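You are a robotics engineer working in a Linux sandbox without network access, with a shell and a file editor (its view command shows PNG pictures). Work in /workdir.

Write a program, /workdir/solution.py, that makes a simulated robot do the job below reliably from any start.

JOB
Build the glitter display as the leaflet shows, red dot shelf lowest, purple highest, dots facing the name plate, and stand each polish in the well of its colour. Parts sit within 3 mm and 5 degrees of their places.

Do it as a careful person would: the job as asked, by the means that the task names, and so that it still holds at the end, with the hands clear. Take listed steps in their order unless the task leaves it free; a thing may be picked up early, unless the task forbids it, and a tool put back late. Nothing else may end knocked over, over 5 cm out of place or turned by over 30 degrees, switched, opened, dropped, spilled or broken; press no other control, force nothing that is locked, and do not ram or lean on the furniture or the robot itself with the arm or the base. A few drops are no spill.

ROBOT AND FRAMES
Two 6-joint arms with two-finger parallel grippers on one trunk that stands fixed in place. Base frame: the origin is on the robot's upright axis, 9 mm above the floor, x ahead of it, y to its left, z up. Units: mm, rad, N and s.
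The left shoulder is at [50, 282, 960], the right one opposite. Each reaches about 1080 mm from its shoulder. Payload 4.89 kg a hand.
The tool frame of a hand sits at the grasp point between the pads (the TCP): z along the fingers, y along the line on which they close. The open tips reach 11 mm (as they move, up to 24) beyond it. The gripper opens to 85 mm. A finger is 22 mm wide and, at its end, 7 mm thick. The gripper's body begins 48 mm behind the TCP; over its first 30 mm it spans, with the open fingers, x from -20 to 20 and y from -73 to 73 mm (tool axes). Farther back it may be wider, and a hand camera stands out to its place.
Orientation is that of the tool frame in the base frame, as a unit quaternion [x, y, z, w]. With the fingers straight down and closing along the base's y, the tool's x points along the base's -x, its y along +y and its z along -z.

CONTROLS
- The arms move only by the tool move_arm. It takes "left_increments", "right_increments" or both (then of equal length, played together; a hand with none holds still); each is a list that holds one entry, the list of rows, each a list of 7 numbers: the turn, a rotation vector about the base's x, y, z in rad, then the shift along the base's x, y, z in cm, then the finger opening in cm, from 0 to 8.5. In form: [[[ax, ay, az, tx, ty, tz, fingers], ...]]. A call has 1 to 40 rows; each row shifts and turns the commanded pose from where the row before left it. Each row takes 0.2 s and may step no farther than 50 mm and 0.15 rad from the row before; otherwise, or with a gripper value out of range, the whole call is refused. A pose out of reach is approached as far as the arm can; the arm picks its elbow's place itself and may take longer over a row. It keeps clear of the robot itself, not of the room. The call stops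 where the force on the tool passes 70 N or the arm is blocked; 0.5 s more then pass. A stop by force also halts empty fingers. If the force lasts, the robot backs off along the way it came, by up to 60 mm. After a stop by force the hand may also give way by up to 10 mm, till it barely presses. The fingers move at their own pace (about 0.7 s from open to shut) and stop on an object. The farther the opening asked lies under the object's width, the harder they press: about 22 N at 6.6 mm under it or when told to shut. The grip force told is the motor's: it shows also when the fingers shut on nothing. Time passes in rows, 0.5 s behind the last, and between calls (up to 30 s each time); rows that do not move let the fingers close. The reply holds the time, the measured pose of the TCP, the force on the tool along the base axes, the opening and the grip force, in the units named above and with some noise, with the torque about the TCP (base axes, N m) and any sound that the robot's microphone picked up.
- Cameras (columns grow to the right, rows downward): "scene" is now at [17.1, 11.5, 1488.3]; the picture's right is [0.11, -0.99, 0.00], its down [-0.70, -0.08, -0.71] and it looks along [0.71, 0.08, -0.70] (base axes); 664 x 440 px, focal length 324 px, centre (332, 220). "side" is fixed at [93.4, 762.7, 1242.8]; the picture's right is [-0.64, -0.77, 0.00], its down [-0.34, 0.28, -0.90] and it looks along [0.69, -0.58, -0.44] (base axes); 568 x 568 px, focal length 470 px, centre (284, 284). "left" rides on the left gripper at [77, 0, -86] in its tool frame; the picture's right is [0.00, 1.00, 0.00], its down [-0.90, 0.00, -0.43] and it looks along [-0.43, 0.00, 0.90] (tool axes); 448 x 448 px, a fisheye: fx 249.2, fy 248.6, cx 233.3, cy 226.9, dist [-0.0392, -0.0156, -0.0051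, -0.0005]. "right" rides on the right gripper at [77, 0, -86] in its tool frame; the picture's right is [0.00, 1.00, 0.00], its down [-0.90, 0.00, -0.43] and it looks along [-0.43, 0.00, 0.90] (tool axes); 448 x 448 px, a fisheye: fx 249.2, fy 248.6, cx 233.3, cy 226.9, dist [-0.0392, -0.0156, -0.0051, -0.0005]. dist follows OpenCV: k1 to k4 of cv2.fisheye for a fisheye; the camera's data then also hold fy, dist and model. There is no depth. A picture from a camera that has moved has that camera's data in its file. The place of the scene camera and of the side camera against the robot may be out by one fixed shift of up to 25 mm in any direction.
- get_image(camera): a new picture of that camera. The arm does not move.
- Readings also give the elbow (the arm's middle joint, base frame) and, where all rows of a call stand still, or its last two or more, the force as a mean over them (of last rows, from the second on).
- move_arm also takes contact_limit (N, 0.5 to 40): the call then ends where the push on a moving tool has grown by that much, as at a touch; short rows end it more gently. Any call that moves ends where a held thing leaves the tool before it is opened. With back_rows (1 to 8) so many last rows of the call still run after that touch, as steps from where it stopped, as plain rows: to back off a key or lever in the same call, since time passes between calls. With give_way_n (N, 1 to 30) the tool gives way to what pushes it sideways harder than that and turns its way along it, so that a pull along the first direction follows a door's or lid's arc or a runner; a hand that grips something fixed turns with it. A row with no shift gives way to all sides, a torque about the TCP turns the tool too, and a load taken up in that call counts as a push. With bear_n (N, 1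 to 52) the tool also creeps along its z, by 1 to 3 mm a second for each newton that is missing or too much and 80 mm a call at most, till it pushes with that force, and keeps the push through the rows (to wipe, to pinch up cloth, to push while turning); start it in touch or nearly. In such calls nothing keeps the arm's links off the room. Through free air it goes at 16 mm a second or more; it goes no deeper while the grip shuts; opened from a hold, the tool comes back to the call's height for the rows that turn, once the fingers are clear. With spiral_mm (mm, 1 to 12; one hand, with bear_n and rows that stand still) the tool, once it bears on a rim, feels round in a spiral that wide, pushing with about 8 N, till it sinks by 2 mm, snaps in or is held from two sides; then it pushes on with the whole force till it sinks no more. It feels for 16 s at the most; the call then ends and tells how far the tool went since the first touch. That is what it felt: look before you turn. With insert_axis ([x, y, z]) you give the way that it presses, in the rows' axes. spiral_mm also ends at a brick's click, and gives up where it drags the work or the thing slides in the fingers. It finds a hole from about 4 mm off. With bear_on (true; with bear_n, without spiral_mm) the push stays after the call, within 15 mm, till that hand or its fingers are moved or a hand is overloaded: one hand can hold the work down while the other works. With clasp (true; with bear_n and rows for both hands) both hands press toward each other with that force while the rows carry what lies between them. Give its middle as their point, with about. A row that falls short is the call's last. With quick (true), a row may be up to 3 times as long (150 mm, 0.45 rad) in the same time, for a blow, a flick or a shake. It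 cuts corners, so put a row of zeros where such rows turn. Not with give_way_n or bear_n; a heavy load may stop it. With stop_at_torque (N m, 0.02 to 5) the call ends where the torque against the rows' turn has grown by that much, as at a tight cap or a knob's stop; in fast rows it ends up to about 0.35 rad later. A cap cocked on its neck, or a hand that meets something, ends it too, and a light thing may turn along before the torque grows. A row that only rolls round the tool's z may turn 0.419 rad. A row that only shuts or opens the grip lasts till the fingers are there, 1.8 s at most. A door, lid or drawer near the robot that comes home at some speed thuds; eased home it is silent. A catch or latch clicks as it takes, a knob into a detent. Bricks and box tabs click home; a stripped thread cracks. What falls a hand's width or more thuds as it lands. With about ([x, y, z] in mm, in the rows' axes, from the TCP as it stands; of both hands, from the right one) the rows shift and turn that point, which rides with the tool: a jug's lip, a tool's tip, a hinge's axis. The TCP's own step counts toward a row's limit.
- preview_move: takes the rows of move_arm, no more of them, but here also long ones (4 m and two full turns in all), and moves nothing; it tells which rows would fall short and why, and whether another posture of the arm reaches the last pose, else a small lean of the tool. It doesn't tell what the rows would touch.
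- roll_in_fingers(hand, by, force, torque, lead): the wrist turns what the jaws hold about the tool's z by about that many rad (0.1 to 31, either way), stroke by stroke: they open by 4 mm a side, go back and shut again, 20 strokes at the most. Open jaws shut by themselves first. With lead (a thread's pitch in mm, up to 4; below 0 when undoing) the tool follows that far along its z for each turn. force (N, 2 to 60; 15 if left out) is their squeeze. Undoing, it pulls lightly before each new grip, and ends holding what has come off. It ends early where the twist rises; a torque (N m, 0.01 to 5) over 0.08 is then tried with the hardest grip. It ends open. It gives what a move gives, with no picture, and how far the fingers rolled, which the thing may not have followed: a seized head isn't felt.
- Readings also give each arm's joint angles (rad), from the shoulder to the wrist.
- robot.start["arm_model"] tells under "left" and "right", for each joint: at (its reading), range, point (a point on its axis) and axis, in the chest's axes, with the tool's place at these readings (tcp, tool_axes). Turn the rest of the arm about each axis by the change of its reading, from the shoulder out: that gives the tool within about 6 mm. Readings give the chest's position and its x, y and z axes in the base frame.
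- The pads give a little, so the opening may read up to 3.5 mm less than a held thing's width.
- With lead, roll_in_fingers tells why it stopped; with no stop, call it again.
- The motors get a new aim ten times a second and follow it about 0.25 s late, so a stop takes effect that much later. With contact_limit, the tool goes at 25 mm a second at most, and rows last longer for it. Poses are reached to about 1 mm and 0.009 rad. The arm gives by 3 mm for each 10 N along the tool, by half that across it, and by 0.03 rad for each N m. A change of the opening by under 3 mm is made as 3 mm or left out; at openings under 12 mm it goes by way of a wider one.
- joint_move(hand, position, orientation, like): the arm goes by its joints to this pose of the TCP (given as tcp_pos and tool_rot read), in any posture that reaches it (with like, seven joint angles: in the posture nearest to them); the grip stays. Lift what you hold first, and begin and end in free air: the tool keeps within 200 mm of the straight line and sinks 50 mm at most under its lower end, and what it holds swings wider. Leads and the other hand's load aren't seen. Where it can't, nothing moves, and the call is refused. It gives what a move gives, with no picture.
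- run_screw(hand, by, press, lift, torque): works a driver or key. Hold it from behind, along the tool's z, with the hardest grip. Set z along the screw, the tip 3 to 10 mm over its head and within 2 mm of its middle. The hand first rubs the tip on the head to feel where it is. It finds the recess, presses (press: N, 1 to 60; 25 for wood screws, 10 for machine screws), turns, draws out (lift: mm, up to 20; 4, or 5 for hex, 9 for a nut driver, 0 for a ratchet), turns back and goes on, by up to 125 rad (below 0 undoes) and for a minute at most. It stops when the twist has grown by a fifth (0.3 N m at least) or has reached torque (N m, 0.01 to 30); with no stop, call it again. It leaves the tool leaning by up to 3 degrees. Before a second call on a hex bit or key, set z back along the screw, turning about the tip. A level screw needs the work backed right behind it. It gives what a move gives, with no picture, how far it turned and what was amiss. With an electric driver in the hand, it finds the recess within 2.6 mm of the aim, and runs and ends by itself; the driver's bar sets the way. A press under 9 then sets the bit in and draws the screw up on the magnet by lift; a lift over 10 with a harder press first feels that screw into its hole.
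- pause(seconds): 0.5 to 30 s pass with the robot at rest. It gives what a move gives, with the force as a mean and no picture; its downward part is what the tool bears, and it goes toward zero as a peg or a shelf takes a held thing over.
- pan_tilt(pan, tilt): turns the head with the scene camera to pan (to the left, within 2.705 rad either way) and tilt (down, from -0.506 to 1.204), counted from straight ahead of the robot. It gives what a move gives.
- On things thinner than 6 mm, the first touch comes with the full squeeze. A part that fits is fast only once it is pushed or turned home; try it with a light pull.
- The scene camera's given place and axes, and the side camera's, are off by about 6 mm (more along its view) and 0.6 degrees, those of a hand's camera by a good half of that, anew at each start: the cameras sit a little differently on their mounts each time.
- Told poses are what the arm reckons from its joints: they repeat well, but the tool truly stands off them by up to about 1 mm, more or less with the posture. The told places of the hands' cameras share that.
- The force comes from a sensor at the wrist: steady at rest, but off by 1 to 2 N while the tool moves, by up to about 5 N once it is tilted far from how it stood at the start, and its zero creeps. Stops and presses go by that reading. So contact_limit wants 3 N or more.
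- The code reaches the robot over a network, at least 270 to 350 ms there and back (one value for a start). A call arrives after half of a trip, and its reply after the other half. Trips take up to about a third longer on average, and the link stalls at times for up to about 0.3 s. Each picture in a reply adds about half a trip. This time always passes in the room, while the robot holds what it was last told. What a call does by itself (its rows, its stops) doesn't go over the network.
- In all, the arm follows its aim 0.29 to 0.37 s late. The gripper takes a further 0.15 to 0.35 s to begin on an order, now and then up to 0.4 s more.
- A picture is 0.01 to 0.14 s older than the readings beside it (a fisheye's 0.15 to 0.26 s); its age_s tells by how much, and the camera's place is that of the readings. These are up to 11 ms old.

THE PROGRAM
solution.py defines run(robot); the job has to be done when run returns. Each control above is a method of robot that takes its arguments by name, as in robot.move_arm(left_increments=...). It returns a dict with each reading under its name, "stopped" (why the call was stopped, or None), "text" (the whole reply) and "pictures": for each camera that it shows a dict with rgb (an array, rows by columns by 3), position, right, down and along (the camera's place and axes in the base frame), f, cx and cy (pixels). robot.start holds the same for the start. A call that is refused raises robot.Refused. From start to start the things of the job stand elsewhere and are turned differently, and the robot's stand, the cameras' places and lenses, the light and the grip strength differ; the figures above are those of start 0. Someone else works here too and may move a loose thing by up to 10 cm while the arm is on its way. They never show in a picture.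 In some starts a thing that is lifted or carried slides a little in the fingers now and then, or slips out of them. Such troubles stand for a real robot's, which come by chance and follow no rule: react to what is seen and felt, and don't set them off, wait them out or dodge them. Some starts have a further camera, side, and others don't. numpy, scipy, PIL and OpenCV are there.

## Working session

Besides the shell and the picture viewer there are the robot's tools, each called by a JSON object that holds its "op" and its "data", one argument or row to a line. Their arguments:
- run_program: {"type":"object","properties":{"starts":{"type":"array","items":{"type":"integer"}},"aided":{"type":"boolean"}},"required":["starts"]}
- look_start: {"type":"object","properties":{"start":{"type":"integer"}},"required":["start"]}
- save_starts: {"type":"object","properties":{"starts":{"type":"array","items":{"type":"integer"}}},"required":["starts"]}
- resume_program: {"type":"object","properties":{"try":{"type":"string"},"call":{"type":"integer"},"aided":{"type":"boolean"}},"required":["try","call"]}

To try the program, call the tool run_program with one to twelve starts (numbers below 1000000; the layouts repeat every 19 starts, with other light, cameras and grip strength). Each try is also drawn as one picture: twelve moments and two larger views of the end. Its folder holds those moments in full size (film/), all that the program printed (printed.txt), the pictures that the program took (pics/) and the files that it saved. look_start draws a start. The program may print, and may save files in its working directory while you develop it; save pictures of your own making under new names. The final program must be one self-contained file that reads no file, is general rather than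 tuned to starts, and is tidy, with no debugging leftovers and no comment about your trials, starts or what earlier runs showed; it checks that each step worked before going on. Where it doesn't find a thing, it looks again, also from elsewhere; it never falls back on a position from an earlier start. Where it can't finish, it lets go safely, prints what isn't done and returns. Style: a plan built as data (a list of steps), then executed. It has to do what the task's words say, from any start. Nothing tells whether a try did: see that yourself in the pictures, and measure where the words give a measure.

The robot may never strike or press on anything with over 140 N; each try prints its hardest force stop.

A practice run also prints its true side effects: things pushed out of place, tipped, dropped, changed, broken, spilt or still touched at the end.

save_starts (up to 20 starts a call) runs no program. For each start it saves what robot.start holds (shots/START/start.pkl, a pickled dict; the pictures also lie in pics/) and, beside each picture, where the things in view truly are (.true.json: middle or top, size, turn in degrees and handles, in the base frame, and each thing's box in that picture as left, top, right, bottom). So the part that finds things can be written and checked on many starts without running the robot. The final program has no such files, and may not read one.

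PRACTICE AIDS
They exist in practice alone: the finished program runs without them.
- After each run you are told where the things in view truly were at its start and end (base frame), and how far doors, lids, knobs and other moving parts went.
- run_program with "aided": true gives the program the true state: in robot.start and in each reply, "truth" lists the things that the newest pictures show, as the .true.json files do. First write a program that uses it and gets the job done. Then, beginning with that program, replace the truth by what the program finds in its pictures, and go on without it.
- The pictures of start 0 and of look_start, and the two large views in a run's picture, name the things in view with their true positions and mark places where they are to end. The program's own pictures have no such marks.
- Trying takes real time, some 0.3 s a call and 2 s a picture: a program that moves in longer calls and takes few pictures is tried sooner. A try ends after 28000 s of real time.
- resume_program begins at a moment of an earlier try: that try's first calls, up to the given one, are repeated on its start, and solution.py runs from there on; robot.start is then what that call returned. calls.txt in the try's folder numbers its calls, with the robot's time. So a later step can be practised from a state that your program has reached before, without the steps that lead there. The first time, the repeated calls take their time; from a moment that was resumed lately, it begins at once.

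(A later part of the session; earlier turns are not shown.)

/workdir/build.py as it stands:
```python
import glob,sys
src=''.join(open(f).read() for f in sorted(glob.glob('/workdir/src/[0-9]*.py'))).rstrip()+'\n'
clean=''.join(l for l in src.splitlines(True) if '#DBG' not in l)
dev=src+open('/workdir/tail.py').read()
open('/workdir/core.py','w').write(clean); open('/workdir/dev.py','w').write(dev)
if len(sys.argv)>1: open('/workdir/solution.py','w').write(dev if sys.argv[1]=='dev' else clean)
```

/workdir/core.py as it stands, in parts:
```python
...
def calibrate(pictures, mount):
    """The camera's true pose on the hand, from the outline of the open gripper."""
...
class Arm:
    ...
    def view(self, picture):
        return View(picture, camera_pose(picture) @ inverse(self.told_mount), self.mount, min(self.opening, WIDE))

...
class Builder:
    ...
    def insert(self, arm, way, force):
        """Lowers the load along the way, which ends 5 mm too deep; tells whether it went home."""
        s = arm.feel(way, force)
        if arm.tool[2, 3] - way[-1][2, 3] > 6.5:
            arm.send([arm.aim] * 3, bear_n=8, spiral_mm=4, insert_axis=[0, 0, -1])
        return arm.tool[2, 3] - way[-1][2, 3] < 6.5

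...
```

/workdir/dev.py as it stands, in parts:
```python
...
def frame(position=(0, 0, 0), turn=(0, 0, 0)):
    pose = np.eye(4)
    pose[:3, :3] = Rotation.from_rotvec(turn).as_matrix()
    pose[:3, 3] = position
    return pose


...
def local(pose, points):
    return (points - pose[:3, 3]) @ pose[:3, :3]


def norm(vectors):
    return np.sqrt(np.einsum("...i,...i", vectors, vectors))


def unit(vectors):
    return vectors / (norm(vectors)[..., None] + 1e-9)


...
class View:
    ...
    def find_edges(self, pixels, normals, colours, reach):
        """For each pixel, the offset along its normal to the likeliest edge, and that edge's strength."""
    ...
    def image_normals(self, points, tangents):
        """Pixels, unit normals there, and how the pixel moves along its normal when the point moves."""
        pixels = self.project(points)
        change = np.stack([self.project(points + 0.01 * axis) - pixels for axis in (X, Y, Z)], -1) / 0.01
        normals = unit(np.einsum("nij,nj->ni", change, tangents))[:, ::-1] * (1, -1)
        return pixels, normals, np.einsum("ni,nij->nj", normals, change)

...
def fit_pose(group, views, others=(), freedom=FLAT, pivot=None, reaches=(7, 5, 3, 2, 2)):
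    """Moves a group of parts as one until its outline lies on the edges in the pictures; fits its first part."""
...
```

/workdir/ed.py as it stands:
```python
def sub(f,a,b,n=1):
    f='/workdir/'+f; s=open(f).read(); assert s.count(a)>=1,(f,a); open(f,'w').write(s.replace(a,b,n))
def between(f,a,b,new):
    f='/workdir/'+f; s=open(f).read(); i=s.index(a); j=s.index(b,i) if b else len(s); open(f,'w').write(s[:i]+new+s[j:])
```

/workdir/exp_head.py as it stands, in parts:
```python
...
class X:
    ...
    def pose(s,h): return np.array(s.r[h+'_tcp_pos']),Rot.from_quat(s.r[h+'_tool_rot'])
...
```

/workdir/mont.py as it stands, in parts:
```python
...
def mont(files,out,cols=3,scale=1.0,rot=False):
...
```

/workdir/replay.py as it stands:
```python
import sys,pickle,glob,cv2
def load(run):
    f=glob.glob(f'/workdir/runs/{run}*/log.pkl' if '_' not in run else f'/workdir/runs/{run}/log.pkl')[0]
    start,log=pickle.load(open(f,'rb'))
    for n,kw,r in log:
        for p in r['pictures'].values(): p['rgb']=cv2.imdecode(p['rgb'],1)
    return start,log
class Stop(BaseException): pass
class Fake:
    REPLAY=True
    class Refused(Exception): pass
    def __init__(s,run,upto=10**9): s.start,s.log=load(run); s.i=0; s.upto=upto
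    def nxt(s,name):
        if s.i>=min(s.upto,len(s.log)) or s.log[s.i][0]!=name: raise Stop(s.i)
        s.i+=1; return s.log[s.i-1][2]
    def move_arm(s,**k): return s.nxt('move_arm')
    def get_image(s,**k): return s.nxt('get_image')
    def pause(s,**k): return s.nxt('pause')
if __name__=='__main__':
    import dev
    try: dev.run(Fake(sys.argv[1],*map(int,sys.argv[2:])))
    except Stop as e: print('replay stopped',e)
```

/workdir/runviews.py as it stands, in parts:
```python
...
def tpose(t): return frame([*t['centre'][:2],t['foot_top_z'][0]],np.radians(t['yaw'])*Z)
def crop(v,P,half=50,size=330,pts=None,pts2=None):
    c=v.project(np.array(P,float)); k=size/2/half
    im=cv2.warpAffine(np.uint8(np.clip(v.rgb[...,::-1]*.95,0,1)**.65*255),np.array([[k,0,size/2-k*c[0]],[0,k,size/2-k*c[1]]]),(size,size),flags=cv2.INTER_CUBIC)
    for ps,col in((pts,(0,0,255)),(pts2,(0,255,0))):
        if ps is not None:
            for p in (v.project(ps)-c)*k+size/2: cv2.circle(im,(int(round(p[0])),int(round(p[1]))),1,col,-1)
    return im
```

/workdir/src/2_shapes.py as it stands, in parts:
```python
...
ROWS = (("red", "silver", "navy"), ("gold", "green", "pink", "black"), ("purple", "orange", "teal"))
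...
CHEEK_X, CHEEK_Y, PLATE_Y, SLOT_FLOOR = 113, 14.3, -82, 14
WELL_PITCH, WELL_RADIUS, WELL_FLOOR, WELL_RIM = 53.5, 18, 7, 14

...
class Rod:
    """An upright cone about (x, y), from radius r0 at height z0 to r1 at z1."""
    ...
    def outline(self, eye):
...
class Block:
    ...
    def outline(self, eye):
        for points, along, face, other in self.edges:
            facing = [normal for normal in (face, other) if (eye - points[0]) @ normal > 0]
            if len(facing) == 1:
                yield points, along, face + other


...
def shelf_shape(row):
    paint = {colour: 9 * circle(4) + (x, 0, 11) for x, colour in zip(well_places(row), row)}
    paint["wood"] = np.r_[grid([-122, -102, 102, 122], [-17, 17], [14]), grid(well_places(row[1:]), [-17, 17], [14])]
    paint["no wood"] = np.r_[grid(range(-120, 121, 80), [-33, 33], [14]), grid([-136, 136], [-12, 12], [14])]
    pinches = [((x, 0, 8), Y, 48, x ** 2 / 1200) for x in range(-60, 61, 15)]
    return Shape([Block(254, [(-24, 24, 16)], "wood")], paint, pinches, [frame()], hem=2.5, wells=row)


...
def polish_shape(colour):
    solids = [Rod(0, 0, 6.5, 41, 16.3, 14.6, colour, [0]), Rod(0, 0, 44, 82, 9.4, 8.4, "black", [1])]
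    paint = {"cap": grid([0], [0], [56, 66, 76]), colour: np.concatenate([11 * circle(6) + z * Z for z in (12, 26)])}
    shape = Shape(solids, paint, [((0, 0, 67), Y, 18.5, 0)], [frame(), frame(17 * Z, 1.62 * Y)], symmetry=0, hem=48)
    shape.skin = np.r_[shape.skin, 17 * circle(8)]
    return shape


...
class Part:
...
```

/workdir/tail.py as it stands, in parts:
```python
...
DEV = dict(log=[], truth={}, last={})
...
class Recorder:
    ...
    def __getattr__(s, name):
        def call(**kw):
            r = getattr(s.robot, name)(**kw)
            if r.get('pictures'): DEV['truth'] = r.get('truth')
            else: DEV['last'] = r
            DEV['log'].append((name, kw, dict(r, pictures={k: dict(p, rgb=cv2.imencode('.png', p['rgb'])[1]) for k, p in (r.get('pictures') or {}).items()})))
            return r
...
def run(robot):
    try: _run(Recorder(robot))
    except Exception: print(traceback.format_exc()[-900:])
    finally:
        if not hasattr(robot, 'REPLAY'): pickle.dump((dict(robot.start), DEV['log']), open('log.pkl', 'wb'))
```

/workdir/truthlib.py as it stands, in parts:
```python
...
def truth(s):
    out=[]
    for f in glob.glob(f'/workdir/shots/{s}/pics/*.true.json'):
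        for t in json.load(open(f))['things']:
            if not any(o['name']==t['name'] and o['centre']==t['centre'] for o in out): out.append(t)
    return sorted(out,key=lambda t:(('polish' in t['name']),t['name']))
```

View /workdir/pics/a.png

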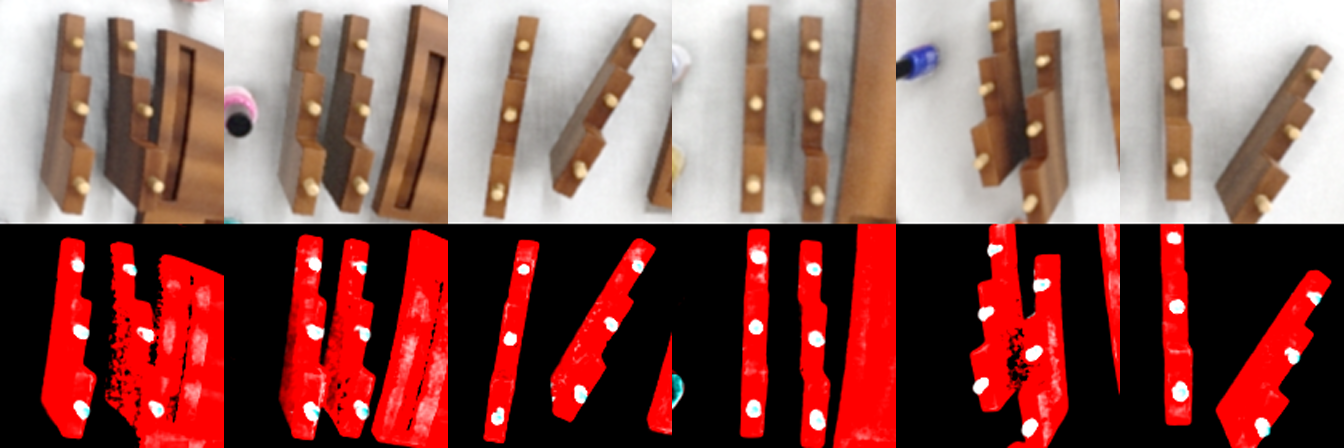

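```bash
cd /workdir && ls -la runs/006_start7 | head; ls runs/006_start7/pics | sed -n '9,16p'; ls runs/006_start7/pics | wc -l; sed -n '1,6p;50,53p' runs/006_start7/calls.txt | cut -c1-200; cat runs/006_start7/pics/002_left.json | head -c 700
```

```text
total 1460
drwxr-xr-x  4 agent agent    4096 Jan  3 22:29 .
drwxr-xr-x 11 agent agent    4096 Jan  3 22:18 ..
-rw-r--r--  1 agent agent    4717 Jan  1  1970 calls.txt
drwxr-xr-x  2 agent agent    4096 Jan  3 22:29 film
-rw-r--r--  1 agent agent 1392683 Jan  1  1970 film.png
drwxr-xr-x  2 agent agent    4096 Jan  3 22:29 pics
-rw-r--r--  1 agent agent    8180 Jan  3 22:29 printed.txt
-rw-r--r--  1 agent agent   64827 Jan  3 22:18 solution.py
004_left.json
004_left.png
006_left.json
006_left.png
009_left.json
009_left.png
011_left.json
011_left.png
176
1 2.3 s move_arm
2 5.3 s move_arm
3 5.7 s get_image
4 8.1 s move_arm
5 8.4 s get_image
6 11.2 s move_arm
50 129.7 s move_arm
51 130.0 s get_image
52 132.1 s move_arm
53 135.6 s move_armcat: runs/006_start7/pics/002_left.json: No such file or directory
```

```bash
cd /workdir && python3 - <<'E'
from ed import *
sub('tail.py',"rgb=cv2.imencode('.png', p['rgb'])[1]","rgb=None")
sub('tail.py',"pickle.dump((dict(robot.start), DEV['log'])","pickle.dump((dict(robot.start, pictures={k: dict(p, rgb=None) for k, p in robot.start['pictures'].items()}), DEV['log'])")
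between('replay.py',"    for n,kw,r in log:","    return start","""    files=iter(sorted((g for g in glob.glob(f[:-7]+'pics/*.png') if '/000_' not in g),key=lambda g:int(g.split('/')[-1].split('_')[0])))
    for n,kw,r in log:
        for p in r['pictures'].values(): p['rgb']=cv2.imread(next(files))[...,::-1].copy()
""")
E
python3 build.py dev; cat > /tmp/v6.py <<'E'
import sys; sys.path.insert(0,'/workdir')
from runviews import *
from mont import mont
import vis0,glob
from truthlib import truth
d='/workdir/runs/006_start7/'
idx=[int(l.split()[0]) for l in open(d+'calls.txt') if 'get_image' in l]; fs=[f for f in sorted(glob.glob(d+'pics/*.png')) if '/000_' not in f]; print(len(idx),len(fs))
st=pickle.load(open('/workdir/shots/7/start.pkl','rb')); arms={h:Arm(types.SimpleNamespace(start=st),h) for h in('left','right')}
for h,a in arms.items(): a.mount=calibrate([vis0.load(f[:-4]) for f in fs if h in f][:5],a.told_mount); a.opening=18.5
V={i:arms[f.split('_')[-1][:-4]].view(vis0.load(f[:-4])) for i,f in zip(idx,fs)}
if __name__=='__main__':
  ims=[]
  for i,c,half in [(127,'teal',55),(131,'teal',80),(140,'orange',45),(144,'orange',75),(154,'purple',45),(158,'purple',75),(77,'silver',55),(131,'red',55)]:
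    v=V[i]; t=[t for t in truth(7) if c+' glit' in t['name']][0]; p=Part('x polish',polish_shape(c),tpose(t))
    ims.append(crop(v,p.pose[:3,3]+45*Z,half,pts=v.outline([p],[])[0]))
  mont(ims,'/workdir/pics/a.png',4)
E
python3 /tmp/v6.py
```

```text
84 84
```

View /workdir/pics/a.png

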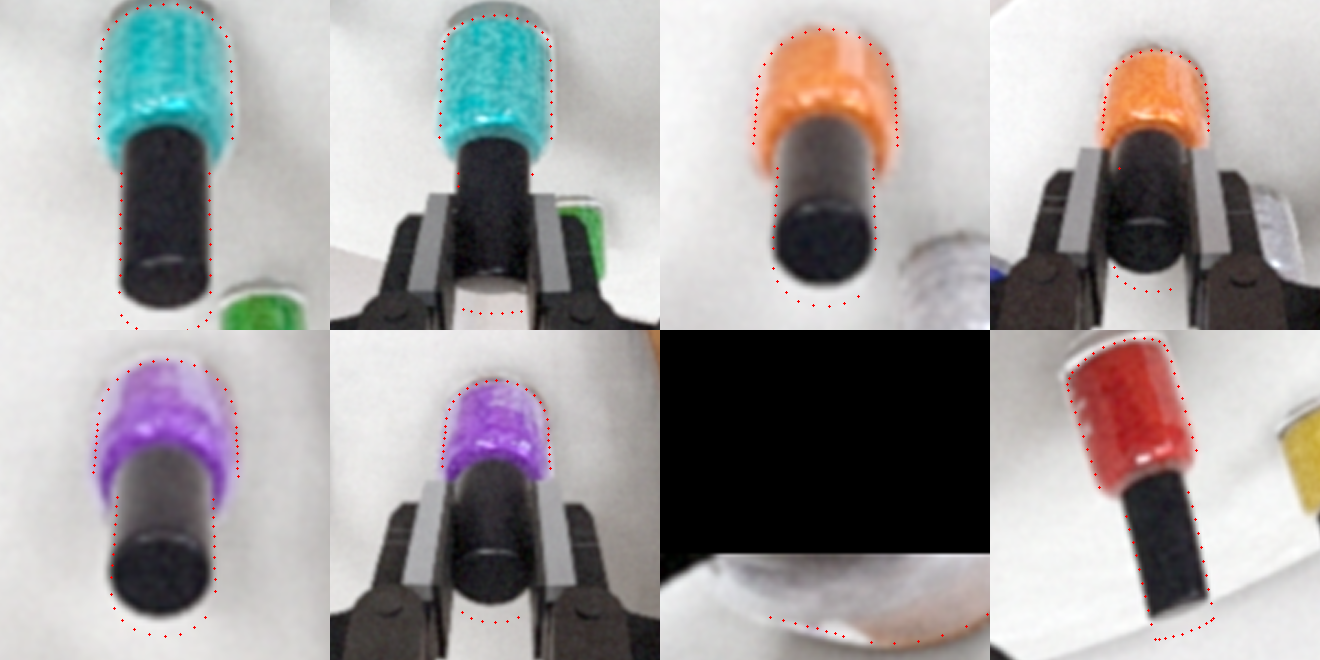

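```bash
cd /workdir && python3 - <<'E'
from ed import *
sub('src/2_shapes.py','Rod(0, 0, 44, 82, 9.4, 8.4, "black", [1])','Rod(0, 0, 44, 76, 9.4, 8.4, "black", [0, 1])')
E
python3 build.py; cat > /tmp/f6.py <<'E'
from v6 import *
np.set_printoptions(precision=2)
T=truth(7); tz=T[0]['foot_top_z'][0]-0.3
rows=[];rhs=[];W=[]
cols=['red','navy','gold','green','pink','purple','orange','teal']
for ci,c in enumerate(cols):
    t=[t for t in T if c+' glit' in t['name']][0]; P=frame([*t['centre'][:2],tz]); p=Part('x polish',polish_shape(c),P)
    last={'teal':131,'orange':144,'purple':158}.get(c,170)
    for i,v in V.items():
        if i>last or norm(v.eye-P[:3,3])>330: continue
        pts,tan,out,col,sh=v.outline([p],[])
        if sh<0.5: continue
        px,n,pull=v.image_normals(pts,tan); side=np.sign(np.sum(pull*out,1))[:,None]; miss,s=v.find_edges(px,n*side,col,4); pull=pull*side
        q=pts-P[:3,3]; rad=unit(q*(1,1,0)); pr=np.sum(pull*rad,1); pz=pull[:,2]; cap=q[:,2]>43; u=np.where(cap,(q[:,2]-44)/32,(q[:,2]-6.5)/34.5)
        J=np.zeros((len(pts),8+2*len(cols)))
        J[:,0]=~cap*(u<.01)*pz; J[:,1]=~cap*(1-u)*pr; J[:,2]=~cap*u*pr; J[:,3]=cap*(u<.01)*pz; J[:,4]=cap*(u>.99)*pz; J[:,5]=cap*(1-u)*pr; J[:,6]=cap*u*pr; J[:,7]=0; J[:,8+2*ci:10+2*ci]=pull[:,:2]
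        rows.append(J);rhs.append(miss);W.append(s)
J=np.concatenate(rows);m=np.concatenate(rhs);s=np.concatenate(W); x=np.zeros(J.shape[1])
for k in range(10):
    w=np.sqrt(s/(1+((m-J@x)/.6)**2)); x=np.linalg.lstsq(J*w[:,None],m*w)[0]
print(x[:7]+[6.5,16.3,14.6,44,76,9.4,8.4],x[8:],np.median(abs(m-J@x)))
# wells
import dev
for r,ids in((0,(88,92)),(1,(101,105))):
    t=[t for t in T if ROWS[r][0]+' dot' in t['name']][0]; p=Part('x shelf',shelf_shape(ROWS[r]),tpose(t)); vs=[V[i] for i in ids]+[v for i,v in V.items() if i<48 and norm(v.eye-p.pose[:3,3])<400]
    p.pose=fit_pose([p],vs).pose; rows=[];rhs=[];W=[]
    for v in vs:
        pts,tan,out,col,sh=v.outline([p],[])
        if sh<.3: continue
        px,n,pull=v.image_normals(pts,tan); side=np.sign(np.sum(pull*out,1))[:,None]; miss,s=v.find_edges(px,n*side,col,4); pull=pull*side@p.pose[:3,:3]; out=out@p.pose[:3,:3]; q=local(p.pose,pts); w=col!='wood'
        k=(q[:,0]-18*out[:,0])/53.5; fl=q[:,2]<10; pr=np.sum(pull*out,1)
        rows.append(np.c_[w*k*pull[:,0],w*fl*pull[:,2],w*fl*pr,w*~fl*pull[:,2],w*~fl*pr,pull]);rhs.append(miss);W.append(s)
    J=np.concatenate(rows);m=np.concatenate(rhs);s=np.concatenate(W); x=np.zeros(J.shape[1])
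    for k in range(10):
        w=np.sqrt(s/(1+((m-J@x)/.6)**2)); x=np.linalg.lstsq(J*w[:,None],m*w)[0]
    print('pitch, floor z, floor r, rim z, rim r',x[:5]+[53.5,7,18,14,18],x[5:],np.median(abs(m-J@x)))
E
cd /tmp && python3 f6.py
```

```text
84 84
[ 7.07 15.54 14.2  42.47 76.5   8.96  8.55] [ 0.21 -0.62 -0.19 -0.43 -0.26 -0.43 -0.95 -0.03 -0.54 -0.36 -0.45 -0.31 -0.48 -0.15 -0.5   0.16] 0.39130916200220667
pitch, floor z, floor r, rim z, rim r [53.54  8.03 17.58 15.55 18.58] [ 0.11 -0.   -0.42] 0.32591969137521204
pitch, floor z, floor r, rim z, rim r [53.63  8.13 17.53 14.65 18.2 ] [-0.17 -0.03 -0.66] 0.38020740156626354
```

```bash
cd /workdir && python3 - <<'E'
from ed import *
f='src/2_shapes.py'
sub(f,'Rod(0, 0, 6.5, 41, 16.3, 14.6, colour, [0]), Rod(0, 0, 44, 76, 9.4, 8.4, "black", [0, 1])','Rod(0, 0, 7, 41, 15.6, 14.2, colour, [0]), Rod(0, 0, 42.5, 76.5, 9, 8.6, "black", [0, 1])')
sub(f,'[56, 66, 76]','[52, 61, 70]')
sub(f,'(0, 0, 67), Y, 18.5','(0, 0, 63), Y, 18.5')
sub(f,'53.5, 18, 7, 14','53.55, 18, 6.5, 14')
E
python3 build.py dev
```

```text
(no output)
```

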